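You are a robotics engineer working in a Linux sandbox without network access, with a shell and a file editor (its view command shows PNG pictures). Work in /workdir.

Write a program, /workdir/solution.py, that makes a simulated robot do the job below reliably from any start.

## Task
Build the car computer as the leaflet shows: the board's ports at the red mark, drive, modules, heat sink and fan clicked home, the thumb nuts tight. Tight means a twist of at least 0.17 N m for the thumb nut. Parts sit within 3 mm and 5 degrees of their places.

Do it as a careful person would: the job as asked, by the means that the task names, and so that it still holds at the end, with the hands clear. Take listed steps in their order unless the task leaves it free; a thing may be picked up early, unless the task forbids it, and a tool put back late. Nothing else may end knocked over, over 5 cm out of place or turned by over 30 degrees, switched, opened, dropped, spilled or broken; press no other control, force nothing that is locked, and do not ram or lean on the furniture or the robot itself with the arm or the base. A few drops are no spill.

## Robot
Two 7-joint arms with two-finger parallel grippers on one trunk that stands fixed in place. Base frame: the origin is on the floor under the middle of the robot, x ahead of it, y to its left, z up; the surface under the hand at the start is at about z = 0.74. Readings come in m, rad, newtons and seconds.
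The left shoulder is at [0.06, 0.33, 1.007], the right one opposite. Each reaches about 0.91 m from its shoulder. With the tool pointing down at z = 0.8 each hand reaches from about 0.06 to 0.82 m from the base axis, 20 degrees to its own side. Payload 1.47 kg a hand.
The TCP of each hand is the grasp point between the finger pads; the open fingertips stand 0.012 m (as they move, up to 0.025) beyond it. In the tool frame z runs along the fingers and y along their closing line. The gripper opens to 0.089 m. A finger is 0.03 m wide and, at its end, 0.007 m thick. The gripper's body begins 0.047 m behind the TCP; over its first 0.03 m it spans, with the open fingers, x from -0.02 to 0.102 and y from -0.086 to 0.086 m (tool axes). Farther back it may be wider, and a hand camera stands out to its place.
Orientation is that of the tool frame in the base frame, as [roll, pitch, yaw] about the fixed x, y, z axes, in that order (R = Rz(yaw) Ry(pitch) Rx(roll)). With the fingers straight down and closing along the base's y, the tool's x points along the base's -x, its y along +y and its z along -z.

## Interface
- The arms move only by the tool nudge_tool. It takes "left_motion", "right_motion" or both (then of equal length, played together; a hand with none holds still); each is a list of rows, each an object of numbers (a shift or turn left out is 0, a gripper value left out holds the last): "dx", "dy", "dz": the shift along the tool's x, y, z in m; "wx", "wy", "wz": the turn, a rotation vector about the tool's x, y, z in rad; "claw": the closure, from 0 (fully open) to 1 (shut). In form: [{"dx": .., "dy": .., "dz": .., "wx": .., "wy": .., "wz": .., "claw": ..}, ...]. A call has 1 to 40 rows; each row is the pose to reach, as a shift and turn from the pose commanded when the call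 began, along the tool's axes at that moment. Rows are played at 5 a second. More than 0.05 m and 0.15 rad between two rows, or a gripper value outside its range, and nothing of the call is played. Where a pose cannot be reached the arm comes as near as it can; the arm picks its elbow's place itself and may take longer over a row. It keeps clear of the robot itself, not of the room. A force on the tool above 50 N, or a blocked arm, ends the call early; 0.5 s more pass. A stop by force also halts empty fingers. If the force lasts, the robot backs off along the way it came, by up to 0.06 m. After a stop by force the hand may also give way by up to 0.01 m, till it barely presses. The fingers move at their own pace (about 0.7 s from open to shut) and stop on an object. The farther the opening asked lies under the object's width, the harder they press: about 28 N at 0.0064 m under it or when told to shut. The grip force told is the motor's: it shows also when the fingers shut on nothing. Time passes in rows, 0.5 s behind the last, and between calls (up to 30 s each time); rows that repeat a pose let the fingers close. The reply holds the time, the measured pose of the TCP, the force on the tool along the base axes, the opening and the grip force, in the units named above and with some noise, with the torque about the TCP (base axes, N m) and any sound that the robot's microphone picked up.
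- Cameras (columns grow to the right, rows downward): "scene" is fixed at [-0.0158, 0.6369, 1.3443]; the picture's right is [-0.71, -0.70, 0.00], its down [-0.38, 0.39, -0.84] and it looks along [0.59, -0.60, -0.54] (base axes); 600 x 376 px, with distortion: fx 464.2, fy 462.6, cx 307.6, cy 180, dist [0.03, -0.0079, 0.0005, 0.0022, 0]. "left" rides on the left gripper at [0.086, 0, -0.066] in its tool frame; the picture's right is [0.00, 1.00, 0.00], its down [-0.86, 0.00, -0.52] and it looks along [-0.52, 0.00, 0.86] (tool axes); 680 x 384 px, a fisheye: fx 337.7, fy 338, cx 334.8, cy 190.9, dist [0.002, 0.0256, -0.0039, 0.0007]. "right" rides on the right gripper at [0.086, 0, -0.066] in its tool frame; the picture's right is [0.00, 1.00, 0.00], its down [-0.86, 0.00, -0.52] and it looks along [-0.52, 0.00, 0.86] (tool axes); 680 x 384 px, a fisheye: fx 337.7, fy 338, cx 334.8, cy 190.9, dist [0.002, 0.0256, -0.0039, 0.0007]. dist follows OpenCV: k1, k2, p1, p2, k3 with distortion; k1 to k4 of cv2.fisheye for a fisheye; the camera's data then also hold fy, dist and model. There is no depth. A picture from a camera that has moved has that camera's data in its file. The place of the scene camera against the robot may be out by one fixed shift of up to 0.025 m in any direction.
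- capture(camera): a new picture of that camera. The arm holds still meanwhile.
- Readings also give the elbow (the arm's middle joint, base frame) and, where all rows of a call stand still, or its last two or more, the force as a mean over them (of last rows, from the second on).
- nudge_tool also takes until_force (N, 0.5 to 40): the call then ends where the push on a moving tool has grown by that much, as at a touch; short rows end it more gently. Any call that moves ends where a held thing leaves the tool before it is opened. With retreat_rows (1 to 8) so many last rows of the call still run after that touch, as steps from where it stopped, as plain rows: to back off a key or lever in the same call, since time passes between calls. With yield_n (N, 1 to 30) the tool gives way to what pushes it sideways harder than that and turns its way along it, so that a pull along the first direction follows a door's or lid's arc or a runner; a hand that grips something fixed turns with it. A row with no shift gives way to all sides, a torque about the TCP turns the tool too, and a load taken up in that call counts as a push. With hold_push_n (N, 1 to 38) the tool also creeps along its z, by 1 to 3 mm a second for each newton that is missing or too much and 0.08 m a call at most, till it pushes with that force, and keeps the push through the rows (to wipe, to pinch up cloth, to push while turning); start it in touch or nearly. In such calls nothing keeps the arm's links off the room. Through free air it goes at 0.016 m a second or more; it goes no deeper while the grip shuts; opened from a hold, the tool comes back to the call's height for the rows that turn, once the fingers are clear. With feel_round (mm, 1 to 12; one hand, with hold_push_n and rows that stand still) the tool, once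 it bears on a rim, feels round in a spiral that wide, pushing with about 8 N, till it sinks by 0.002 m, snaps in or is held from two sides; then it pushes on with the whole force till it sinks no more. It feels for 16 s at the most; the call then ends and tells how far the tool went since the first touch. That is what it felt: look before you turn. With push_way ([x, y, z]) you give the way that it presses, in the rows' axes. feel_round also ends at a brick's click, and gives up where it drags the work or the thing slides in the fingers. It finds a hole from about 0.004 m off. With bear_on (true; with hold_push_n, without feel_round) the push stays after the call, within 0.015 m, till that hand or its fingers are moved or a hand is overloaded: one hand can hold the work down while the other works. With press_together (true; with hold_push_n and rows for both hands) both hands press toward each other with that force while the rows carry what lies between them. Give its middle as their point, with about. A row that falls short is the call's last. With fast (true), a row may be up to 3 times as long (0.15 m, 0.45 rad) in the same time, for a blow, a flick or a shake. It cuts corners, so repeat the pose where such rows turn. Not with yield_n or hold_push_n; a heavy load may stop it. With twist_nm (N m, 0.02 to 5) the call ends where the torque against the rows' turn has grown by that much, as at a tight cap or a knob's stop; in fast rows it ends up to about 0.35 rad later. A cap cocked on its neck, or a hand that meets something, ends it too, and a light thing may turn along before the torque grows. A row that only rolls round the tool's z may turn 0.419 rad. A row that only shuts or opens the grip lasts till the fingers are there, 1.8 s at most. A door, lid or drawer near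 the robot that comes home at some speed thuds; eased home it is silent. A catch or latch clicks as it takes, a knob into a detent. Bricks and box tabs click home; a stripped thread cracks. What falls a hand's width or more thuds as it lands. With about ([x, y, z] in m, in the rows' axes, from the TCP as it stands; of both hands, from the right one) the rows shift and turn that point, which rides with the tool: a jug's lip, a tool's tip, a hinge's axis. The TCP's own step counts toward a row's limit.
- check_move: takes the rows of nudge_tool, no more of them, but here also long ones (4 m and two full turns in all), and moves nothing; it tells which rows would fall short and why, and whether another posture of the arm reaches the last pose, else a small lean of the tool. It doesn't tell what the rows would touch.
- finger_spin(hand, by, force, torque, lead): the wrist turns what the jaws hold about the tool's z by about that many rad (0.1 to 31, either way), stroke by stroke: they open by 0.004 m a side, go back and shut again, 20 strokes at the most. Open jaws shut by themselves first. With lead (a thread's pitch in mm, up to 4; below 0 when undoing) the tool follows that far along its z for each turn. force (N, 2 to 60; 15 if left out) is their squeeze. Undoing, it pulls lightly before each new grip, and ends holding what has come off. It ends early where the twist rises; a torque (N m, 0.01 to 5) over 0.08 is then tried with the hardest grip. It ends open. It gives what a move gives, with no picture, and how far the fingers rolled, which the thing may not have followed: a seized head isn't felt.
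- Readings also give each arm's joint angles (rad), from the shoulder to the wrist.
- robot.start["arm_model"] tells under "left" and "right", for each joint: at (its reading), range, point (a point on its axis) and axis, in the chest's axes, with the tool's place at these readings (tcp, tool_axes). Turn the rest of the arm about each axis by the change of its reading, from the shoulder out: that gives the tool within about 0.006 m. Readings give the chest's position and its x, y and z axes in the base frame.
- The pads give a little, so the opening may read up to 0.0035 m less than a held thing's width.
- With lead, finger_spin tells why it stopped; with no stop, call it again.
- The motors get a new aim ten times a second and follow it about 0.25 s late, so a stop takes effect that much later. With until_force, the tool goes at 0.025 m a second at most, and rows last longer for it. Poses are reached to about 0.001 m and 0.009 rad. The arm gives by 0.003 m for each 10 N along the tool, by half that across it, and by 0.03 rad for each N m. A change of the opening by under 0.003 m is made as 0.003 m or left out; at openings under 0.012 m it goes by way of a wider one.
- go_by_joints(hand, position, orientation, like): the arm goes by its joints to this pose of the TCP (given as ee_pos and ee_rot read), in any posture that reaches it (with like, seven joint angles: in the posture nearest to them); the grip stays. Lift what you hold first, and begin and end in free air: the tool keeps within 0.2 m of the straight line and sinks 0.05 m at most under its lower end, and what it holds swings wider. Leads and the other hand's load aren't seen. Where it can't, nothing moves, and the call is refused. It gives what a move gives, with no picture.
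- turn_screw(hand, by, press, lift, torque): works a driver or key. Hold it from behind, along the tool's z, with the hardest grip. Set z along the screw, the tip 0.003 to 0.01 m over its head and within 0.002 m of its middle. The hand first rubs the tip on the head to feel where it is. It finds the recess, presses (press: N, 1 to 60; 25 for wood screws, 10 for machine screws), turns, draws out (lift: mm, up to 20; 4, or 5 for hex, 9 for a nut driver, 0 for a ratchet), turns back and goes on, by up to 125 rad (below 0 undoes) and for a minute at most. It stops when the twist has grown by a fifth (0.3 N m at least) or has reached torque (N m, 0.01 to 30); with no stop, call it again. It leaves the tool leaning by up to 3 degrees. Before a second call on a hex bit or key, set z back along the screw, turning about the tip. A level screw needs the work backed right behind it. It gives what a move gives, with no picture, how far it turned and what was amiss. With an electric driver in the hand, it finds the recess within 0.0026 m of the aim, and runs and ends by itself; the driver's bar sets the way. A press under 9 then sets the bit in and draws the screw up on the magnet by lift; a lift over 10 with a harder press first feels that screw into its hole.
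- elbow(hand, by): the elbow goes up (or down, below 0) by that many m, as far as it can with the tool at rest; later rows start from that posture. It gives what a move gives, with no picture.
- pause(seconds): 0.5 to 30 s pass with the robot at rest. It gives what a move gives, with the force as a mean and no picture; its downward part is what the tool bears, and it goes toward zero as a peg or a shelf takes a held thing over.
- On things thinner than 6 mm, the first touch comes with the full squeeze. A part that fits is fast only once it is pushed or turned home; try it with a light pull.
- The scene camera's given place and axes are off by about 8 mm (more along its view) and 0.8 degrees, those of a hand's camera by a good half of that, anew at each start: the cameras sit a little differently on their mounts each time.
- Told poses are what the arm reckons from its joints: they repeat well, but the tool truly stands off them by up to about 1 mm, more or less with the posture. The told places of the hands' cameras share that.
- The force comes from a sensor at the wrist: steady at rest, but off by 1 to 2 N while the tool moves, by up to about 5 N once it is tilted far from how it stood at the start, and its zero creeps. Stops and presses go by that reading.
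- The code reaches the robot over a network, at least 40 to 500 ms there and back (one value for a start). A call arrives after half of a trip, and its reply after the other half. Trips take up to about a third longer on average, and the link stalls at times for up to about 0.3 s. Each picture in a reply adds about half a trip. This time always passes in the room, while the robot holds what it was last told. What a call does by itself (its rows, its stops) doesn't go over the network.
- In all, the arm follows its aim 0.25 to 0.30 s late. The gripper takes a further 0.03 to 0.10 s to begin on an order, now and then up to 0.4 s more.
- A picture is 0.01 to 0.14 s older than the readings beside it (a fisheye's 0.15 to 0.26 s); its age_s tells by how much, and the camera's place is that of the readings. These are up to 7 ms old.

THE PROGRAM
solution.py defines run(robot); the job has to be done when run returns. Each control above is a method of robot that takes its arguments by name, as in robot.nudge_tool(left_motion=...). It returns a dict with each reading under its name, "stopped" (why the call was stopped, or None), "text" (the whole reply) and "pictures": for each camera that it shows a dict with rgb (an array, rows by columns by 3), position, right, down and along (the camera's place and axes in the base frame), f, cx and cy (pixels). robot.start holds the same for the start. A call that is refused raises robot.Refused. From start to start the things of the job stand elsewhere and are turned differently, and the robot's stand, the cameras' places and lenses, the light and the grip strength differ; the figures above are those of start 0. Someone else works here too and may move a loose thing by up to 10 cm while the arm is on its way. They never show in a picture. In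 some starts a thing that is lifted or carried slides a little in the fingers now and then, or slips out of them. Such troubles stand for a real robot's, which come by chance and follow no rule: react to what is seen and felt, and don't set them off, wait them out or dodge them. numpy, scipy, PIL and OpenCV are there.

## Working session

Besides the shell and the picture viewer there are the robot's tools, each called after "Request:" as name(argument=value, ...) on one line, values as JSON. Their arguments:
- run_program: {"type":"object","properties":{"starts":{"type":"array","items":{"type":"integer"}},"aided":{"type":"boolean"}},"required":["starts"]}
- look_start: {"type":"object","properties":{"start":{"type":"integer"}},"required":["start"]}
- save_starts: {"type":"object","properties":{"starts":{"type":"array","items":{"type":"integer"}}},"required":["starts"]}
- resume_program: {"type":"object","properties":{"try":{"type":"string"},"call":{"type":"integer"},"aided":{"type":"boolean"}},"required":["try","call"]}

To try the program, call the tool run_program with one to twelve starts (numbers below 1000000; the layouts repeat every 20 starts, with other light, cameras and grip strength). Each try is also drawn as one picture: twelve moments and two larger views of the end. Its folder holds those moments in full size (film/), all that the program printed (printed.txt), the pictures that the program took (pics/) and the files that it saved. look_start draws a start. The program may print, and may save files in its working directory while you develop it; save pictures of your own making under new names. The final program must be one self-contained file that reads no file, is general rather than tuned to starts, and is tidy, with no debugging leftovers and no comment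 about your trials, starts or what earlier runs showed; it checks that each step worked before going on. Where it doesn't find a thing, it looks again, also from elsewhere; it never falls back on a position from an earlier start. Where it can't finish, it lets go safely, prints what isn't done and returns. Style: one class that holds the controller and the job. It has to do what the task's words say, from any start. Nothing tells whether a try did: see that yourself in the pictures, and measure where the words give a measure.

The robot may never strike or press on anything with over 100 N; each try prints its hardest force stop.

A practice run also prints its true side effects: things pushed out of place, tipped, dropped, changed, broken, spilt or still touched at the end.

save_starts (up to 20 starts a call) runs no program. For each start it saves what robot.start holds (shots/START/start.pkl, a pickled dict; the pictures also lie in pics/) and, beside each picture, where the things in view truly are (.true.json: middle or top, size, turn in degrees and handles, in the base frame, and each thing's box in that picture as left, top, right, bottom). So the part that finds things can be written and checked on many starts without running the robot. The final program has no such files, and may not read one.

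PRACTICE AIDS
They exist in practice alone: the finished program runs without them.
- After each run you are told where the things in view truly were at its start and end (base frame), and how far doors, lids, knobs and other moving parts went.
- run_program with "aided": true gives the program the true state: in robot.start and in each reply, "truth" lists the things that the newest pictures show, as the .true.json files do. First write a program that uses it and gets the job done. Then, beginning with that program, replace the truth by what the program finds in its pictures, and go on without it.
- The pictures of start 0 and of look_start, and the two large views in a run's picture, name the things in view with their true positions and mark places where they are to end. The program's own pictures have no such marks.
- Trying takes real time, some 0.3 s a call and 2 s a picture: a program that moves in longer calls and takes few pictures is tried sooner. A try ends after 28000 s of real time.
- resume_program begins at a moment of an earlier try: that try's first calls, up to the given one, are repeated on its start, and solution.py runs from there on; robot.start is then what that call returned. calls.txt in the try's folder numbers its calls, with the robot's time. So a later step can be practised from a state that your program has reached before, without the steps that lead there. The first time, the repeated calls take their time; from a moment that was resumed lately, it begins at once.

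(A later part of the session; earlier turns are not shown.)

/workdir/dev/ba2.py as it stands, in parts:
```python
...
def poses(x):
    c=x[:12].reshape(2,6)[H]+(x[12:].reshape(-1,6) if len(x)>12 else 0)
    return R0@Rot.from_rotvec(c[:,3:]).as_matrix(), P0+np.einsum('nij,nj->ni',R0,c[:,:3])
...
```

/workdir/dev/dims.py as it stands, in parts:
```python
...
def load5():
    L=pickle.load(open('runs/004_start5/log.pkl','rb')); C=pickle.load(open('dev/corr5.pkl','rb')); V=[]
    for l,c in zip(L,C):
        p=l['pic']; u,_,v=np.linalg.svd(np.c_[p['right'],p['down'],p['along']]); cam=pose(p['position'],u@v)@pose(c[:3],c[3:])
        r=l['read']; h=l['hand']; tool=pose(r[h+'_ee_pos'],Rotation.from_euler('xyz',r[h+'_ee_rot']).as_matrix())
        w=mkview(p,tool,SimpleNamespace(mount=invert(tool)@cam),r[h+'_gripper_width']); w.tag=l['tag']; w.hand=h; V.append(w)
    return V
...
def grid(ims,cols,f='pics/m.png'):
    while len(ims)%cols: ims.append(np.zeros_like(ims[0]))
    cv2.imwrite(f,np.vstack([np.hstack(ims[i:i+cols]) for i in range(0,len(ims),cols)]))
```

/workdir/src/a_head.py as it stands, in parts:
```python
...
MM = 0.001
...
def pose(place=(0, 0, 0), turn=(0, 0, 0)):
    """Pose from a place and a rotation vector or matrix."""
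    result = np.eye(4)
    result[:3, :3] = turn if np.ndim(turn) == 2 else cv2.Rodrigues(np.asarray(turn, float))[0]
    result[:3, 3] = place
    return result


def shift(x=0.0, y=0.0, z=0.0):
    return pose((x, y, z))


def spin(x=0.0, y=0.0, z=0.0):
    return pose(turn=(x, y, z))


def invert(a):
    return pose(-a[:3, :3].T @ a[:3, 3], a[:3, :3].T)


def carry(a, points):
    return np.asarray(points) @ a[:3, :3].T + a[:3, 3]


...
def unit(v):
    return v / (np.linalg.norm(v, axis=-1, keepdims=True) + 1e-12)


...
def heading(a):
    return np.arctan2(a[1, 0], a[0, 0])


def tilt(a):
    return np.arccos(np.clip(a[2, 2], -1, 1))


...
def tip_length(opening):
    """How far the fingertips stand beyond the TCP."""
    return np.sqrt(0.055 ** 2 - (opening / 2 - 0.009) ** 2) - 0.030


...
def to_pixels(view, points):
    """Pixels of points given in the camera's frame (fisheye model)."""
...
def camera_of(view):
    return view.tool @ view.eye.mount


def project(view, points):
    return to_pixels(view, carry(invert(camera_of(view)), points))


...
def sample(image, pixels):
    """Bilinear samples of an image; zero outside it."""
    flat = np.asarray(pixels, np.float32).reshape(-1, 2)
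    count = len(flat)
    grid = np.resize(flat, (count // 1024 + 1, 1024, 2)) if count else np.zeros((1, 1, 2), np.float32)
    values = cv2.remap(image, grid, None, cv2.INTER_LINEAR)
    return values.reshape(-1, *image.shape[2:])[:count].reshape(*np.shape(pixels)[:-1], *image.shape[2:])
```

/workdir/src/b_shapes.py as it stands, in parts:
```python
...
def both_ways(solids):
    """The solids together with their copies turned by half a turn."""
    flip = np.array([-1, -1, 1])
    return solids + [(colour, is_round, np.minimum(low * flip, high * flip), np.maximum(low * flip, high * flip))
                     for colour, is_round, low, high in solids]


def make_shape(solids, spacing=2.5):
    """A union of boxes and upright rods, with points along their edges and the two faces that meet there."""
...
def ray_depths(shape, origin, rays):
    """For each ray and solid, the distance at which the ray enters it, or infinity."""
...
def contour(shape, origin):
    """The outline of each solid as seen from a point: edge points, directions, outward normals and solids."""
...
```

```bash
cd /workdir && cat dev/dims.py dev/collect.py dev/mont.py
```

```text
import sys,pickle,time
exec(''.join(open(f'src/{f}.py').read() for f in ('a_head','b_shapes','c_parts')))
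np.set_printoptions(precision=2,suppress=True,linewidth=170)
NOM=pose([0.0864,0,-0.0664],[-0.426,-0.426,1.5284])
def mkview(pic,tool,eye,opening=0.089):
    im=pic['rgb'].astype(np.float32)
    return SimpleNamespace(rgb=pic['rgb'],image=cv2.GaussianBlur(im,(0,0),0.6),tool=tool,eye=eye,opening=opening,focal=np.array([pic['f'],pic['fy']]),centre=np.array([pic['cx'],pic['cy']]),dist=np.array(pic['dist']))
def load5():
    L=pickle.load(open('runs/004_start5/log.pkl','rb')); C=pickle.load(open('dev/corr5.pkl','rb')); V=[]
    for l,c in zip(L,C):
        p=l['pic']; u,_,v=np.linalg.svd(np.c_[p['right'],p['down'],p['along']]); cam=pose(p['position'],u@v)@pose(c[:3],c[3:])
        r=l['read']; h=l['hand']; tool=pose(r[h+'_ee_pos'],Rotation.from_euler('xyz',r[h+'_ee_rot']).as_matrix())
        w=mkview(p,tool,SimpleNamespace(mount=invert(tool)@cam),r[h+'_gripper_width']); w.tag=l['tag']; w.hand=h; V.append(w)
    return V
def fmask(v):
    w=v.opening*500; t=tip_length(v.opening)*1e3
    return make_shape(both_ways(box(None,-18,18,w-2,w+16,t-50,t+2)+box(None,-18,18,w-8,w+50,t-90,t-36)))
def measure(shape,T,v,R,mask=True):
    cam=camera_of(v); rel=invert(T)@cam; o=rel[:3,3]
    idx,P,tg,out=contour(shape,o); d=np.linalg.norm(P-o,axis=1,keepdims=True)
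    own=shape.owner[idx]
    di=ray_depths(shape,o,unit(P-out*0.00005-o)); ok=di.min(1)>di[np.arange(len(P)),own]-1e-4; ok&=np.isfinite(di.min(1))
    do=ray_depths(shape,o,unit(P+out*d*0.002-o)); hit=do.argmin(1); ok&=~(np.isfinite(do.min(1))&((shape.colours[hit]==shape.colours[own])|(do.min(1)<d[:,0]-0.004)))
    if mask:
        Pt=carry(invert(v.tool)@T,P); ot=v.eye.mount[:3,3]; ok&=ray_depths(fmask(v),ot,unit(Pt-ot)).min(1)>d[:,0]
    W=invert(rel); uv=to_pixels(v,carry(W,P)); ok&=(uv>4).all(1)&(uv<[675,379]).all(1)
    idx,P,tg,out,uv=idx[ok],P[ok],tg[ok],out[ok],uv[ok]
    t2=unit(to_pixels(v,carry(W,P+tg*1e-4))-uv); n=t2[:,::-1]*[1,-1]; n*=np.sign(np.sum(n*(to_pixels(v,carry(W,P+out*1e-4))-uv),1))[:,None]
    G=np.stack([np.sum(n*(to_pixels(v,carry(W,P+e*1e-5))-uv),1)/1e-5 for e in np.eye(3)],1)
    s=np.arange(-R-1,R+1.01,0.5)
    pr=sample(v.image,uv[:,None,None]+n[:,None,None]*s[None,:,None,None]+t2[:,None,None]*np.array([-1.2,0,1.2])[None,None,:,None]).mean(2)
    g=np.linalg.norm(pr[:,2:]-pr[:,:-2],axis=2); s=s[1:-1]
    pk=(g[:,1:-1]>=g[:,2:])&(g[:,1:-1]>g[:,:-2]); sc=pk*g[:,1:-1]/(g[:,1:-1]+8)*np.exp(-0.5*(s[1:-1]/(R*0.6))**2); k=sc.argmax(1)+1; a=np.arange(len(k))
    off=s[k]+0.25*(g[a,k-1]-g[a,k+1])/np.minimum(g[a,k-1]-2*g[a,k]+g[a,k+1],-1e-6); w=np.clip((g[a,k]-3)/8,0,1)*(sc.max(1)>0)
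    return SimpleNamespace(idx=idx,P=P,uv=uv,n=n,G=G,off=np.clip(off,-R-1,R+1),w=w,out=out)
def fitdims(solids,T,Vs,freeze=(),iters=10,flat=True,sym=None):
    solids=[(c,r,l.copy(),h.copy()) for c,r,l,h in solids]; s0=np.array([np.r_[l,h] for _,_,l,h in solids])
    for it in range(iters):
        sh=make_shape(solids,1.5); R=(6,5,4,4,3,3,3,2,2,2,2,2,2,2)[it]; A=[];b=[];ws=[]; n=len(solids); M=[]
        for vi,v in enumerate(Vs):
            m=measure(sh,T,v,R); M.append(m); J=np.zeros((len(m.P),6+6*n+6*len(Vs))); J[:,:3]=m.G; J[:,3:6]=np.cross(m.P,m.G); J[:,6+6*n+6*vi:12+6*n+6*vi]=J[:,:6]
            own=sh.owner[m.idx]; lo,hi=sh.low[own],sh.high[own]; f=(m.P-lo)/np.maximum(hi-lo,1e-6)
            for k in range(3):
                J[np.arange(len(own)),6+6*own+k]=m.G[:,k]*(1-f[:,k]); J[np.arange(len(own)),9+6*own+k]=m.G[:,k]*f[:,k]
            A.append(J);b.append(m.off);ws.append(m.w)
        A=np.vstack(A);b=np.concatenate(b);w0=np.concatenate(ws); x=np.zeros(A.shape[1]); cur=np.array([np.r_[l,h] for _,_,l,h in solids])
        sd=np.full((n,6),0.001 if it>=2 else 1e-6)
        for i,k in freeze: sd[i,k]=1e-7
        pri=np.r_[[1e-2]*3,[1e-6 if flat else 1]*2,1,sd.ravel(),np.tile([1e-4]*3+[3e-4]*3,len(Vs))]; mu=np.r_[np.zeros(6),(s0-cur).ravel(),np.zeros(6*len(Vs))]
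        for _ in range(4):
            w=w0/(1+((A@x-b)/(R*0.25))**2); H=A.T@(A*w[:,None])+np.diag(1/pri**2); 
            for i,(c,r,l,h) in enumerate(solids):
                cs=[]
                if r: e=np.zeros(len(x)); e[6+6*i+np.array([0,3,1,4])]=[-1,1,1,-1]; cs.append(e)
                if h[2]-l[2]<1e-4: e=np.zeros(len(x)); e[6+6*i+np.array([2,5])]=[-1,1]; cs.append(e)
                for e in cs: H+=np.outer(e,e)*1e14
            x=np.linalg.solve(H,A.T@(w*b)+mu/pri**2)
        T=T@pose(x[:3],x[3:6]); cur=cur+x[6:6+6*n].reshape(n,6); solids=[(c,r,q[:3],q[3:]) for (c,r,_,_),q in zip(solids,cur)]
    print('pose',T[:3,3]*1e3,np.degrees(heading(T)).round(2),'rms',np.sqrt(np.average((A@x-b)**2,weights=w)).round(2))
    se=np.sqrt(np.diag(np.linalg.inv(H)))[6:6+6*n].reshape(n,6)
    for (c,r,l,h),e in zip(solids,se):
        v=np.c_[l,h].ravel()*1e3; e=np.c_[e[:3],e[3:]].ravel()
        print('  ',c,'rod' if r else 'box',' '.join(f'{a:.1f}'+('?' if q>4e-4 else '') for a,q in zip(v,e)))
    return T,solids,M
def overlay(v,m,size=(600,420)):
    c=(m.uv.min(0)+m.uv.max(0))/2; z=min(min(np.array(size)/(np.ptp(m.uv,axis=0)+16)),6); A=np.array([[-z,0,size[0]/2+z*c[0]],[0,-z,size[1]/2+z*c[1]]])
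    im=cv2.warpAffine((255*(v.rgb[...,::-1]/255.)**0.7).astype(np.uint8),A,size,flags=cv2.INTER_CUBIC)
    for p,o,w in zip(m.uv,m.off,m.w):
        q=A@np.r_[p,1]; cv2.circle(im,(int(q[0]*16),int(q[1]*16)),12,(255,255,0) if abs(o)<0.8 and w>0.3 else (255,0,255),-1,cv2.LINE_AA,4)
    return im
def grid(ims,cols,f='pics/m.png'):
    while len(ims)%cols: ims.append(np.zeros_like(ims[0]))
    cv2.imwrite(f,np.vstack([np.hstack(ims[i:i+cols]) for i in range(0,len(ims),cols)]))

import pickle, time
def run(robot):
    last = robot.start; log = []
    arms = {h: make_arm(last['arm_model'][h], np.array(last['chest position'])) for h in HANDS}
    def tool(h): return pose(last[h+'_ee_pos'], Rotation.from_euler('xyz', last[h+'_ee_rot']).as_matrix())
    def go(h, T):
        nonlocal last
        q = posture(arms[h], T)
        if q is None: return False
        try:
            last = robot.go_by_joints(hand=h, position=T[:3,3].tolist(), orientation=Rotation.from_matrix(T[:3,:3]).as_euler('xyz').tolist(), like=q.tolist())
        except robot.Refused as e:
            print('refused', h, str(e)[:100]); return False
        if last['stopped']: print(last['stopped'])
        return True
    def shot(h, tag, claw=None):
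        nonlocal last
        last = robot.nudge_tool(**{h+'_motion': [{} if claw is None else {'claw': claw}]})
        r = robot.capture(camera=h)
        log.append(dict(hand=h, tag=tag, pic=r['pictures'][h], tool=tool(h), opening=last[h+'_gripper_width'], truth=r.get('truth')))
    def look(h, P, dist, yaw, lean, tag, zmin=0.87, claw=None):
        for dy in (0, 0.4, -0.4):
          for dl in (0, 0.25, -0.25):
            R = fingers_down(yaw+dy, lean+dl); d = dist
            while True:
                T = shift(*(np.array(P) - R[:3,:3] @ (np.array([0.086,0,-0.066]) + d*np.array([-0.5186,0,0.855])))) @ R
                if T[2,3] >= zmin: break
                d += 0.005
            if go(h, T): return shot(h, tag, claw)
        print('skip', tag)
    TT = {}
    for t in last['truth']: TT.setdefault(t['name'], []).append(np.array(t['centre']))
    go('right', shift(0.45,-0.28,1.0) @ fingers_down(-0.3))
    x0 = TT['memory module'][0][0] - 0.07
    c = TT['computer chassis'][0]*[1,1,0] + [0,0,0.765]
    for h, s, y0 in (('left', 1, 0.33), ('right', -1, -0.2)):
        look(h, [x0, y0, 0.75], 0.33, 0.3*s, -0.25, 'survey', claw=1.0)
        look(h, [x0, y0+0.03*s, 0.75], 0.33, s*4.7, -0.25, 'survey')
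        look(h, [x0-0.04, y0, 0.75], 0.33, s*3.14, -0.25, 'survey')
        for k, (y, pt) in enumerate(((4.7, 0.15), (3.14, -0.25), (1.57, -0.1), (0.0, 0.2))):
            look(h, c, 0.2, y*s, pt, 'chassis', 0.885, claw=(0.0,0.25,0.5,0.75)[k])
        if h == 'left':
            for n, ys in (('main board', (0.5, 4.7)), ('power module', (3.9, 2.3)), ('heat sink', (3.0, 0.8))):
                for y in ys: look(h, TT[n][0], 0.16, y, 0.0, n, claw=0.2)
            go(h, shift(0.40,0.38,1.0) @ fingers_down(0.8))
        else:
            for P, ys in ((TT['clear cover'][0], (0.3, 1.9)), (np.mean(TT['thumb nut'],0), (2.5, 0.6))):
                for y in ys: look(h, P, 0.17, -y, 0.0, 'close', claw=0.5)
    pickle.dump(log, open('log.pkl', 'wb'))
import sys,cv2,numpy as np,glob
# usage: mont.py out cols scale files...
out,cols,sc=sys.argv[1],int(sys.argv[2]),float(sys.argv[3])
ims=[]
for f in sys.argv[4:]:
    crop=None; rot=False
    if f.endswith('@r'): rot=True; f=f[:-2]
    if ':' in f: f,c=f.split(':'); crop=list(map(int,c.split(',')))
    im=cv2.imread(f)
    if crop: im=im[crop[1]:crop[3],crop[0]:crop[2]]
    if rot: im=im[::-1,::-1]
    im=cv2.resize(im,None,fx=sc,fy=sc,interpolation=cv2.INTER_CUBIC if sc>1 else cv2.INTER_AREA)
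    cv2.putText(im,f.split('/')[-1][:-4],(3,14),0,0.5,(0,255,255),1)
    ims.append(im)
H=max(i.shape[0] for i in ims);W=max(i.shape[1] for i in ims)
ims=[np.pad(i,((0,H-i.shape[0]),(0,W-i.shape[1]),(0,0))) for i in ims]
while len(ims)%cols: ims.append(np.zeros_like(ims[0]))
cv2.imwrite(out,np.vstack([np.hstack(ims[i:i+cols]) for i in range(0,len(ims),cols)]))
```

View /workdir/start0/pics/000_scene.png

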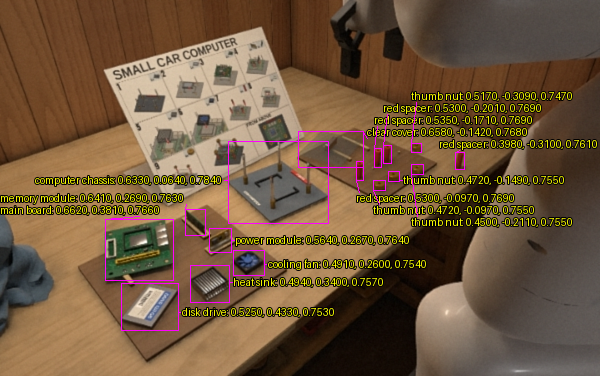

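```bash
cd /workdir && ls runs/004_start5/pics | head -8; ls runs/006_start1/pics | head -5; python3 -c "
import pickle
L=pickle.load(open('runs/004_start5/log.pkl','rb'))
print([(i,l['tag'],l['hand'][0]) for i,l in enumerate(L)])
import json,glob
print(open(glob.glob('shots/5/pics/*scene*.true.json')[0]).read()[:3000])
"
```

```text
000_left.json
000_left.png
000_right.json
000_right.png
000_scene.json
000_scene.png
003_left.json
003_left.png
000_left.json
000_left.png
000_right.json
000_right.png
000_scene.json
[(0, 'chassis', 'l'), (1, 'chassis', 'l'), (2, 'chassis', 'l'), (3, 'chassis', 'l'), (4, 'chassis', 'l'), (5, 'chassis', 'l'), (6, 'chassis', 'l'), (7, 'board', 'l'), (8, 'board', 'l'), (9, 'board', 'l'), (10, 'board', 'l'), (11, 'board', 'l'), (12, 'board', 'l'), (13, 'memory module', 'l'), (14, 'memory module', 'l'), (15, 'memory module', 'l'), (16, 'memory module', 'l'), (17, 'power module', 'l'), (18, 'power module', 'l'), (19, 'power module', 'l'), (20, 'power module', 'l'), (21, 'cooling fan', 'l'), (22, 'cooling fan', 'l'), (23, 'cooling fan', 'l'), (24, 'heat sink', 'l'), (25, 'heat sink', 'l'), (26, 'heat sink', 'l'), (27, 'disk drive', 'l'), (28, 'disk drive', 'l'), (29, 'disk drive', 'l'), (30, 'fingers', 'l'), (31, 'fingers', 'l'), (32, 'fingers', 'l'), (33, 'fingers', 'l'), (34, 'fingers', 'l'), (35, 'fingers', 'l'), (36, 'chassis', 'r'), (37, 'chassis', 'r'), (38, 'chassis', 'r'), (39, 'chassis', 'r'), (40, 'chassis', 'r'), (41, 'chassis', 'r'), (42, 'chassis', 'r'), (43, 'cover', 'r'), (44, 'cover', 'r'), (45, 'cover', 'r'), (46, 'cover', 'r'), (47, 'cover', 'r'), (48, 'cover', 'r'), (49, 'red spacer', 'r'), (50, 'red spacer', 'r'), (51, 'red spacer', 'r'), (52, 'red spacer', 'r'), (53, 'thumb nut', 'r'), (54, 'thumb nut', 'r'), (55, 'thumb nut',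 'r'), (56, 'thumb nut', 'r'), (57, 'fingers', 'r'), (58, 'other', 'l'), (59, 'fingers', 'r'), (60, 'other', 'l'), (61, 'fingers', 'r'), (62, 'other', 'l'), (63, 'other', 'l'), (64, 'other', 'l')]
{"time_s": 0.0, "things": [{"name": "computer chassis", "centre": [0.532, 0.073, 0.784], "size": [0.18, 0.15, 0.088], "yaw": 78.0, "tilt": 0, "foot_top_z": [0.74, 0.828], "box": [244, 126, 332, 210]}, {"name": "main board", "centre": [0.633, 0.391, 0.766], "size": [0.132, 0.112, 0.018], "yaw": -94.0, "tilt": 0, "foot_top_z": [0.757, 0.775], "box": [153, 238, 233, 313]}, {"name": "clear cover", "centre": [0.662, -0.154, 0.768], "size": [0.136, 0.116, 0.022], "yaw": 85.0, "tilt": 0, "foot_top_z": [0.757, 0.779], "box": [241, 76, 298, 118]}, {"name": "red spacer", "centre": [0.516, -0.076, 0.769], "size": [0.014, 0.014, 0.042], "yaw": 127.0, "tilt": 0, "foot_top_z": [0.748, 0.79], "box": [309, 116, 315, 130]}, {"name": "red spacer", "centre": [0.568, -0.155, 0.769], "size": [0.014, 0.014, 0.042], "yaw": 28.0, "tilt": 0, "foot_top_z": [0.748, 0.79], "box": [299, 92, 305, 106]}, {"name": "red spacer", "centre": [0.53, -0.201, 0.769], "size": [0.014, 0.014, 0.042], "yaw": -90.0, "tilt": 0, "foot_top_z": [0.748, 0.79], "box": [318, 84, 323, 98]}, {"name": "red spacer", "centre": [0.554, -0.238, 0.769], "size": [0.014, 0.014, 0.042], "yaw": -165.0, "tilt": 0, "foot_top_z": [0.748, 0.79], "box": [313, 73, 318, 88]}, {"name": "disk drive", "centre": [0.501, 0.438, 0.753], "size": [0.078, 0.054, 0.01], "yaw": -94.0, "tilt": 0, "foot_top_z": [0.748, 0.757], "box": [223, 291, 265, 339]}, {"name": "heat sink", "centre": [0.494, 0.34, 0.757], "size": [0.046, 0.046, 0.018], "yaw": -94.0, "tilt": 0, "foot_top_z": [0.748, 0.766], "box": [250, 255, 279, 285]}, {"name": "cooling fan", "centre": [0.489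, 0.26, 0.754], "size": [0.04, 0.04, 0.012], "yaw": -94.0, "tilt": 0, "foot_top_z": [0.748, 0.76], "box": [269, 227, 292, 249]}, {"name": "memory module", "centre": [0.64, 0.265, 0.763], "size": [0.004, 0.068, 0.03], "yaw": -94.0, "tilt": 0, "foot_top_z": [0.748, 0.778], "box": [201, 213, 229, 228]}, {"name": "power module", "centre": [0.563, 0.265, 0.764], "size": [0.044, 0.01, 0.033], "yaw": -94.0, "tilt": 0, "foot_top_z": [0.748, 0.781], "box": [241, 217, 254, 241]}, {"name": "thumb nut", "centre": [0.445, -0.068, 0.755], "size": [0.025, 0.025, 0.015], "yaw": 118.0, "tilt": 0, "foot_top_z": [0.748, 0.763], "box": [333, 129, 342, 139]}, {"name": "thumb nut", "centre": [0.472, -0.149, 0.755], "size": [0.025, 0.025, 0.015], "yaw": -90.0, "tilt": 0, "foot_top_z": [0.748, 0.763], "box": [330, 106, 340, 115]}, {"name": "thumb nut", "centre": [0.387, -0.225, 0.747], "size": [0.025, 0.025, 0.015], "yaw": 64.0, "tilt": 0, "foot_top_z": [0.74, 0.755], "box": [367, 96, 376, 104]}, {"name": "thumb nut", "centre": [0.409, -0.307, 0.747], "size": [0.025, 0.025, 0.015], "yaw": -62.0, "tilt": 0, "foot_top_z": [0.74, 0.755], "box": [365, 75, 374, 84]}]}
```

```bash
cd /workdir && cat > /tmp/v1.py <<'E'
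exec(open('dev/dims.py').read())
V=load5()
def crop(v,P,r,size=(400,300)):
    c=project(v,np.array(P)); d=np.linalg.norm(camera_of(v)[:3,3]-P); z=size[0]/(2*r/d*338)
    A=np.array([[-z,0,size[0]/2+z*c[0]],[0,-z,size[1]/2+z*c[1]]])
    return cv2.warpAffine((255*(v.rgb[...,::-1]/255.)**0.7).astype(np.uint8),A,size,flags=cv2.INTER_CUBIC)
ims=[crop(V[i],[0.640,0.265,0.763],0.055) for i in (13,14,15,16)]+[crop(V[i],[0.563,0.265,0.764],0.045) for i in (17,18,19,20)]+[crop(V[i],[0.489,0.26,0.754],0.045) for i in (21,22)]+[crop(V[i],[0.494,0.34,0.757],0.048) for i in (24,25)]
grid(ims,4)
E
python3 /tmp/v1.py
```

```text
(no output)
```

View /workdir/pics/m.png

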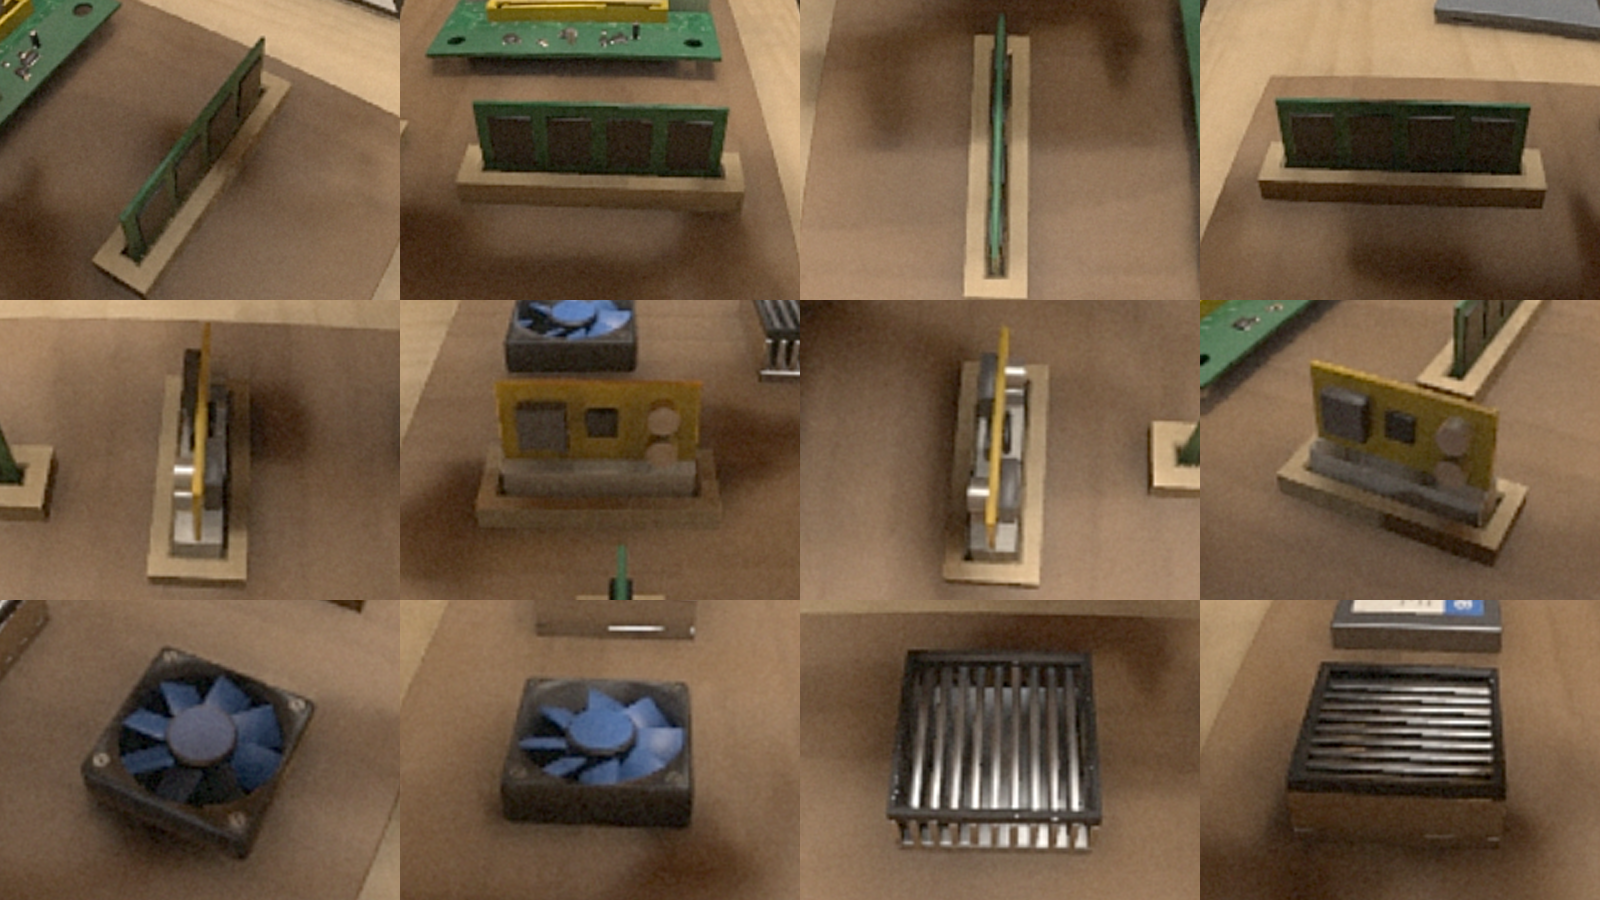

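```bash
cd /workdir && cat >> dev/dims.py <<'E'
def crop(v,P,r,size=(400,300)):
    c=project(v,np.array(P)); d=np.linalg.norm(camera_of(v)[:3,3]-P); z=size[0]/(2*r/d*338)
    A=np.array([[-z,0,size[0]/2+z*c[0]],[0,-z,size[1]/2+z*c[1]]])
    return cv2.warpAffine((255*(v.rgb[...,::-1]/255.)**0.7).astype(np.uint8),A,size,flags=cv2.INTER_CUBIC)
E
cat > /tmp/v1.py <<'E'
exec(open('dev/dims.py').read())
V=load5()
ims=[crop(V[i],[0.633,0.391,0.766],0.095) for i in (8,10)]+[crop(V[i],[0.532,0.073,0.77],0.13) for i in (2,4)]+[crop(V[i],[0.501,0.438,0.753],0.06) for i in (27,28)]+[crop(V[i],[0.662,-0.154,0.768],0.1) for i in (44,46)]+[crop(V[i],[0.516,-0.076,0.769],0.04) for i in (50,)]+[crop(V[i],[0.445,-0.068,0.755],0.03) for i in (53,54,55)]
grid(ims,4)
E
python3 /tmp/v1.py
```

```text
(no output)
```

View /workdir/pics/m.png

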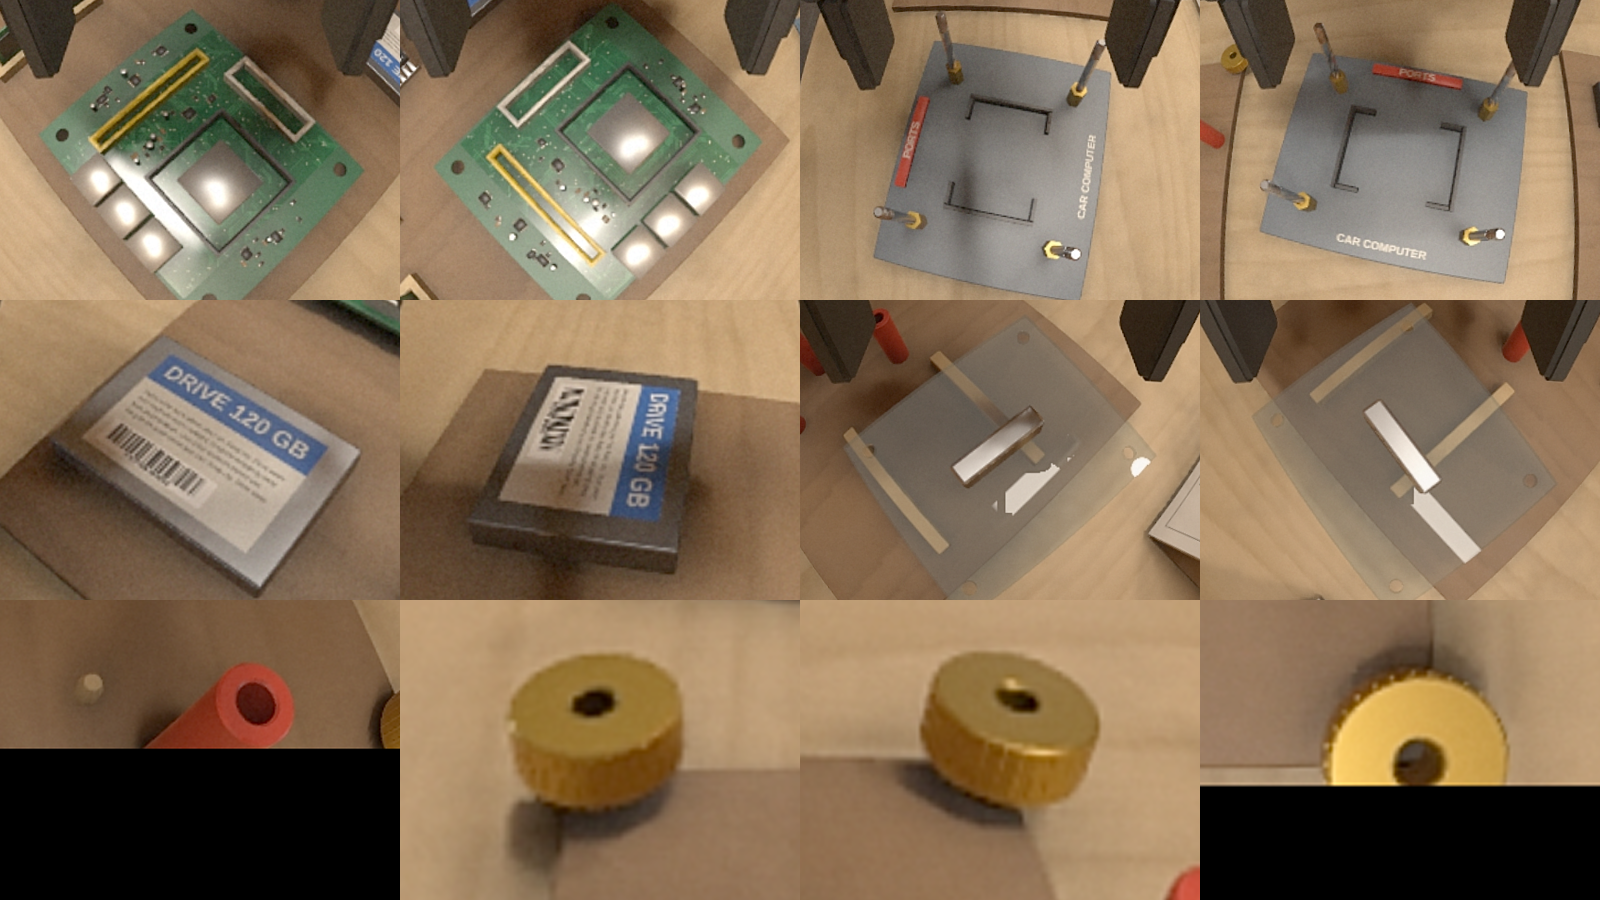

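```bash
cd /workdir && cat > src/d_sight.py <<'E'


# ---------------------------------------------------------------- fitting shapes to pictures

# How each colour differs from what lies around it, in the logarithms of red, green and blue.
CONTRAST = dict(red=(1, -1, 0), green=(-1, 1, 0), blue=(-1, 0, 1), yellow=(0.3, 0.7, -1), grey=(-1.5, 0, 1.5),
                glass=(-2.5, 0, 2.5), black=(-0.3, -0.2, 0), white=(0.2, 0, 0.3))


def make_view(picture, tool, eye, opening):
    rgb = picture["rgb"].astype(np.float32)
    return SimpleNamespace(image=cv2.GaussianBlur(rgb, (0, 0), 0.6), tool=tool, eye=eye, opening=opening,
                           focal=np.array([picture["f"], picture["fy"]]), dist=np.array(picture["dist"]),
                           centre=np.array([picture["cx"], picture["cy"]]))


def hidden(blockers, origin, points):
    """Which points lie behind one of the blockers, given as shapes with their poses."""
    result = np.zeros(len(points), bool)
    for shape, place in blockers:
        back = invert(place)
        start = carry(back, origin)
        rays = carry(back, points) - start
        result |= ray_depths(shape, start, unit(rays)).min(1) < np.linalg.norm(rays, axis=1) - 1.5 * MM
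    return result


def in_picture(view, pixels, border=4):
    return np.all((pixels > border) & (pixels < np.array(view.image.shape[1::-1]) - 1 - border), axis=-1)


def visible_edges(shape, place, view, blockers):
    """The points of the shape's outline that the view should show, and how their pixels move with them."""
    camera = camera_of(view)
    to_camera = invert(camera) @ place
    origin = invert(to_camera)[:3, 3]
    index, points, tangents, outward = contour(shape, origin)
    owner, far = shape.owner[index], np.linalg.norm(points - origin, axis=1)
    inner = ray_depths(shape, origin, unit(points - outward * 0.05 * MM - origin))
    outer = ray_depths(shape, origin, unit(points + outward * far[:, None] * 0.002 - origin))
    nearest = outer.min(1)
    merged = np.isfinite(nearest) & (shape.colours[outer.argmin(1)] == shape.colours[owner])
    pixels = to_pixels(view, carry(to_camera, points))
    keep = (inner.min(1) > inner[np.arange(len(owner)), owner] - 0.1 * MM) & np.isfinite(inner.min(1))
    keep &= ~merged & (nearest > far - 4 * MM) & in_picture(view, pixels)
    keep[keep] = ~hidden(blockers, camera[:3, 3], carry(place, points[keep]))
    points, pixels = points[keep], pixels[keep]
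    slopes = (to_pixels(view, carry(to_camera, points[:, None] + 1e-5 * np.eye(3))) - pixels[:, None]) / 1e-5
    along = unit(np.einsum("nk,nkj->nj", tangents[keep], slopes))
    across = along[:, ::-1] * [1, -1]
    across *= np.sign(np.einsum("nk,nkj,nj->n", outward[keep], slopes, across))[:, None]
    return SimpleNamespace(owner=owner[keep], points=points, pixels=pixels, along=along, across=across,
                           slope=np.einsum("nkj,nj->nk", slopes, across), to_camera=to_camera)


def match_edges(shape, edges, view, reach):
    """For each outline point, how many pixels outward the best edge of the picture lies, and how clear it is."""
    steps = np.arange(-reach - 2, reach + 2.01, 0.5)
    grid = (edges.pixels[:, None, None] + edges.across[:, None, None] * steps[:, None, None]
            + edges.along[:, None, None] * np.array([-1.2, 0, 1.2])[:, None])
    profile = sample(view.image, grid).mean(2)
    steep = np.linalg.norm(profile[:, 2:] - profile[:, :-2], axis=2)
    wanted = np.array([CONTRAST.get(colour, (0, 0, 0)) for colour in shape.colours])[edges.owner]
    fall = np.einsum("nsc,nc->ns", np.log((profile[:, :-6] + 8) / (profile[:, 6:] + 8)), wanted)
    right_way = np.where(wanted.any(1)[:, None], np.clip(fall / 0.15, 0, 1), 0.6)
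    before, here, after = steep[:, 1:-3], steep[:, 2:-2], steep[:, 3:-1]
    clear = (here >= before) * (here > after) * right_way * np.clip((here - 2) / (here + 4), 0, 1)
    best = np.argmax(clear * np.exp(-0.5 * (steps[3:-3] / (0.6 * reach)) ** 2), axis=1)
    pick = np.arange(len(best)), best
    bend = np.minimum(before[pick] - 2 * here[pick] + after[pick], -1e-6)
    return steps[3:-3][best] + np.clip(0.25 * (before[pick] - after[pick]) / bend, -0.3, 0.3), clear[pick]
E
cat > dev/dims.py <<'E'
import sys,pickle,time
exec(''.join(open(f'src/{f}.py').read() for f in ('a_head','b_shapes','c_parts','d_sight')))
np.set_printoptions(precision=2,suppress=True,linewidth=170)
NOM=pose([0.0864,0,-0.0664],[-0.426,-0.426,1.5284])
def mkview(pic,tool,eye,opening=0.089):
    v=make_view(pic,tool,eye,opening); v.rgb=pic['rgb']; return v
def load5():
    L=pickle.load(open('runs/004_start5/log.pkl','rb')); C=pickle.load(open('dev/corr5.pkl','rb')); V=[]
    for l,c in zip(L,C):
        p=l['pic']; u,_,v=np.linalg.svd(np.c_[p['right'],p['down'],p['along']]); cam=pose(p['position'],u@v)@pose(c[:3],c[3:])
        r=l['read']; h=l['hand']; tool=pose(r[h+'_ee_pos'],Rotation.from_euler('xyz',r[h+'_ee_rot']).as_matrix())
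        w=mkview(p,tool,SimpleNamespace(mount=invert(tool)@cam),r[h+'_gripper_width']); w.tag=l['tag']; w.hand=h; V.append(w)
    return V
def fmask(v):
    w=v.opening*500; t=tip_length(v.opening)*1e3
    return make_shape(both_ways(box(None,-18,18,w-2,w+16,t-50,t+2)+box(None,-18,18,w-8,w+50,t-90,t-36)))
def measure(shape,T,v,R,extra=(),mask=True):
    e=visible_edges(shape,T,v,([(fmask(v),v.tool)] if mask else [])+list(extra)); e.off,e.w=match_edges(shape,e,v,R); e.uv=e.pixels; return e
def fitdims(solids,T,Vs,freeze=(),iters=10,flat=True,extra=(),sd0=0.001,ties=(),fixz=False,vs=1,Rs=(6,5,4,4,3,3,3,2,2,2,2,2,2,2)):
    solids=[(c,r,l.copy(),h.copy()) for c,r,l,h in solids]; s0=np.array([np.r_[l,h] for _,_,l,h in solids])
    for it in range(iters):
        sh=make_shape(solids,1.5); R=Rs[it]; A=[];b=[];ws=[]; n=len(solids); M=[]
        for vi,v in enumerate(Vs):
            m=measure(sh,T,v,R,extra); M.append(m); G=m.slope; J=np.zeros((len(G),6+6*n+6*len(Vs))); J[:,:3]=G; J[:,3:6]=np.cross(m.points,G); J[:,6+6*n+6*vi:12+6*n+6*vi]=J[:,:6]
            own=m.owner; lo,hi=sh.low[own],sh.high[own]; f=(m.points-lo)/np.maximum(hi-lo,1e-6)
            for k in range(3):
                J[np.arange(len(own)),6+6*own+k]=G[:,k]*(1-f[:,k]); J[np.arange(len(own)),9+6*own+k]=G[:,k]*f[:,k]
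            A.append(J);b.append(m.off);ws.append(m.w)
        A=np.vstack(A);b=np.concatenate(b);w0=np.concatenate(ws); x=np.zeros(A.shape[1]); cur=np.array([np.r_[l,h] for _,_,l,h in solids])
        sd=np.full((n,6),sd0 if it>=2 else 1e-6)
        for i,k in freeze: sd[i,k]=1e-7
        pri=np.r_[1e-2,1e-2,1e-7 if fixz else 1e-2,[1e-6 if flat else 1]*2,1,sd.ravel(),np.tile([1e-4*vs]*3+[3e-4]*3,len(Vs))]; mu=np.r_[np.zeros(6),(s0-cur).ravel(),np.zeros(6*len(Vs))]
        for _ in range(4):
            w=w0/(1+((A@x-b)/(R*0.25))**2); H=A.T@(A*w[:,None])+np.diag(1/pri**2); 
            for i,(c,r,l,h) in enumerate(solids):
                cs=[]
                if r: e=np.zeros(len(x)); e[6+6*i+np.array([0,3,1,4])]=[-1,1,1,-1]; cs.append(e)
                if h[2]-l[2]<1e-4: e=np.zeros(len(x)); e[6+6*i+np.array([2,5])]=[-1,1]; cs.append(e)
                for e in cs: H+=np.outer(e,e)*1e14
            for (i,k),(j,l),s in ties:
                e=np.zeros(len(x)); e[6+6*i+k]=1; e[6+6*j+l]=-s; H+=np.outer(e,e)*1e14
            x=np.linalg.solve(H,A.T@(w*b)+mu/pri**2)
        T=T@pose(x[:3],x[3:6]); cur=cur+x[6:6+6*n].reshape(n,6); solids=[(c,r,q[:3],q[3:]) for (c,r,_,_),q in zip(solids,cur)]
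    print('pose',T[:3,3]*1e3,np.degrees(heading(T)).round(2),'tilt',np.degrees(tilt(T)).round(2),'rms',np.sqrt(np.average((A@x-b)**2,weights=w)).round(2))
    se=np.sqrt(np.diag(np.linalg.inv(H)))[6:6+6*n].reshape(n,6)
    for (c,r,l,h),e in zip(solids,se):
        v=np.c_[l,h].ravel()*1e3; e=np.c_[e[:3],e[3:]].ravel()
        print('  ',c,'rod' if r else 'box',' '.join(f'{a:.1f}'+('?' if q>4e-4 else '') for a,q in zip(v,e)))
    return T,solids,M
def overlay(v,m,size=(600,420),zmax=7):
    c=(m.uv.min(0)+m.uv.max(0))/2; z=min(min(np.array(size)/(np.ptp(m.uv,axis=0)+16)),zmax); A=np.array([[-z,0,size[0]/2+z*c[0]],[0,-z,size[1]/2+z*c[1]]])
    im=cv2.warpAffine((255*(np.clip(v.image[...,::-1],0,255)/255.)**0.7).astype(np.uint8),A,size,flags=cv2.INTER_CUBIC)
    for p,o,w in zip(m.uv,m.off,m.w):
        q=A@np.r_[p,1]; cv2.circle(im,(int(q[0]*16),int(q[1]*16)),12,(255,255,0) if abs(o)<0.8 and w>0.2 else (255,0,255),-1,cv2.LINE_AA,4)
    return im
def grid(ims,cols,f='pics/m.png'):
    while len(ims)%cols: ims.append(np.zeros_like(ims[0]))
    cv2.imwrite(f,np.vstack([np.hstack(ims[i:i+cols]) for i in range(0,len(ims),cols)]))
def crop(v,P,r,size=(400,300)):
    c=project(v,np.array(P)); d=np.linalg.norm(camera_of(v)[:3,3]-P); z=size[0]/(2*r/d*338)
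    A=np.array([[-z,0,size[0]/2+z*c[0]],[0,-z,size[1]/2+z*c[1]]])
    return cv2.warpAffine((255*(np.clip(v.image[...,::-1],0,255)/255.)**0.7).astype(np.uint8),A,size,flags=cv2.INTER_CUBIC)
def P0(x,y,z,yaw): return shift(x,y,z)@spin(z=np.radians(yaw))
def symties(i): return [((i,0),(i,3),-1),((i,1),(i,4),-1)]
E
cat > /tmp/f1.py <<'E'
exec(open('dev/dims.py').read())
V=load5(); ims=[]
def tag(t): return [v for v in V if v.tag==t]
Vs=tag('board')+tag('memory module')
T,S,M=fitdims(SOLIDS['board'],P0(0.633,0.391,0.757,-94),Vs,ties=symties(0),freeze=[(0,2)],iters=12)
ims+=[overlay(Vs[i],M[i],(800,560)) for i in (1,4)]
Vs=tag('chassis')[:7]
T,S,M=fitdims(SOLIDS['chassis'],P0(0.532,0.073,0.740,78),Vs,ties=symties(0),fixz=True,iters=12)
ims+=[overlay(Vs[i],M[i],(800,560)) for i in (1,5)]
grid(ims,2)
E
time python3 /tmp/f1.py
```

```text
pose [632.95 389.92 759.64] -93.76 tilt 0.0 rms 0.33
   green box -65.7 65.7 -55.8 55.8 0.0 0.8
   hole rod -59.7? -52.3? -49.7? -42.3? 2.4? 2.4?
   hole rod -59.4 -52.1 42.2 49.5 0.9 0.9
   hole rod 52.3 59.6 -49.5 -42.3 0.8 0.8
   hole rod 52.3 59.6 42.1 49.4 0.8 0.8
   metal box -28.8 -11.4 37.5 54.4 0.8? 16.6
   metal box -8.6 9.2 36.8 54.5 1.0? 16.7
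   metal box 12.9 29.1 36.8 54.6 0.9 16.6
   black box -43.4? 8.4? -21.7 -21.8 2.2? 3.9
   black box -43.9 8.0 26.2 28.6 0.9 5.1
   black box -42.5 -41.2 -23.1 29.0 0.9 4.7
   black box 5.4 6.4 -23.3 28.7 3.0? 5.8
   metal box -32.7 -3.0 -11.9 17.7 2.2 2.6
   yellow box 33.9? 41.6 -37.0 -36.6 2.1? 7.2?
   yellow box 33.9? 42.1? 33.7 35.0 1.9? 7.8?
   yellow box 31.2 33.8 -37.5 36.0 0.8 5.6
   yellow box 40.4 40.9 -37.8 36.6 0.9 7.4
   white box -28.5? 20.2 -51.9 -49.5 6.2 7.7
   white box -28.5? 20.3 -38.7 -36.0 7.4 6.7
   white box -29.8 -27.7 -51.9 -37.9? 1.5? 7.8
   white box 18.0 20.1 -52.1 -37.9? 1.7 7.6
pose [531.75  72.62 740.  ] 77.96 tilt 0.0 rms 0.25
   grey box -90.0 90.0 -75.0 75.0 6.4 9.2
   red box -34.9 34.9 62.0 69.8 10.1 13.6
   black box 39.4 43.1 -30.8 30.8? 10.3 15.6
   black box 24.2 42.9 27.5 30.9 10.1 15.8
   black box 24.1 43.0 -30.9 -27.4 10.3 15.6
   black box -43.1 -39.3 -30.5? 30.4? 10.2 15.5
   black box -42.9 -24.2 -30.9 -27.4 10.1 15.7
   black box -42.8 -24.1 27.5 30.9 10.0 15.9
   yellow rod -61.6 -50.4 -51.6 -40.4 10.4 28.4?
   metal rod -58.8 -53.1 -48.9 -43.1 26.0? 87.5?
   yellow rod -61.4 -50.6 40.7 51.4 9.9 28.4?
   metal rod -58.8 -53.0 43.0 48.8 26.0? 87.4
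   yellow rod 50.4 61.6 -51.5 -40.3 10.6 27.4?
   metal rod 53.1 58.8 -48.7 -43.0 26.0? 87.2
   yellow rod 50.2 61.6 40.4 51.8 10.6 28.5?
   metal rod 53.0 58.7 43.3 49.0 26.0? 87.7
real	0m3.993s
user	0m6.753s
sys	0m0.325s
```

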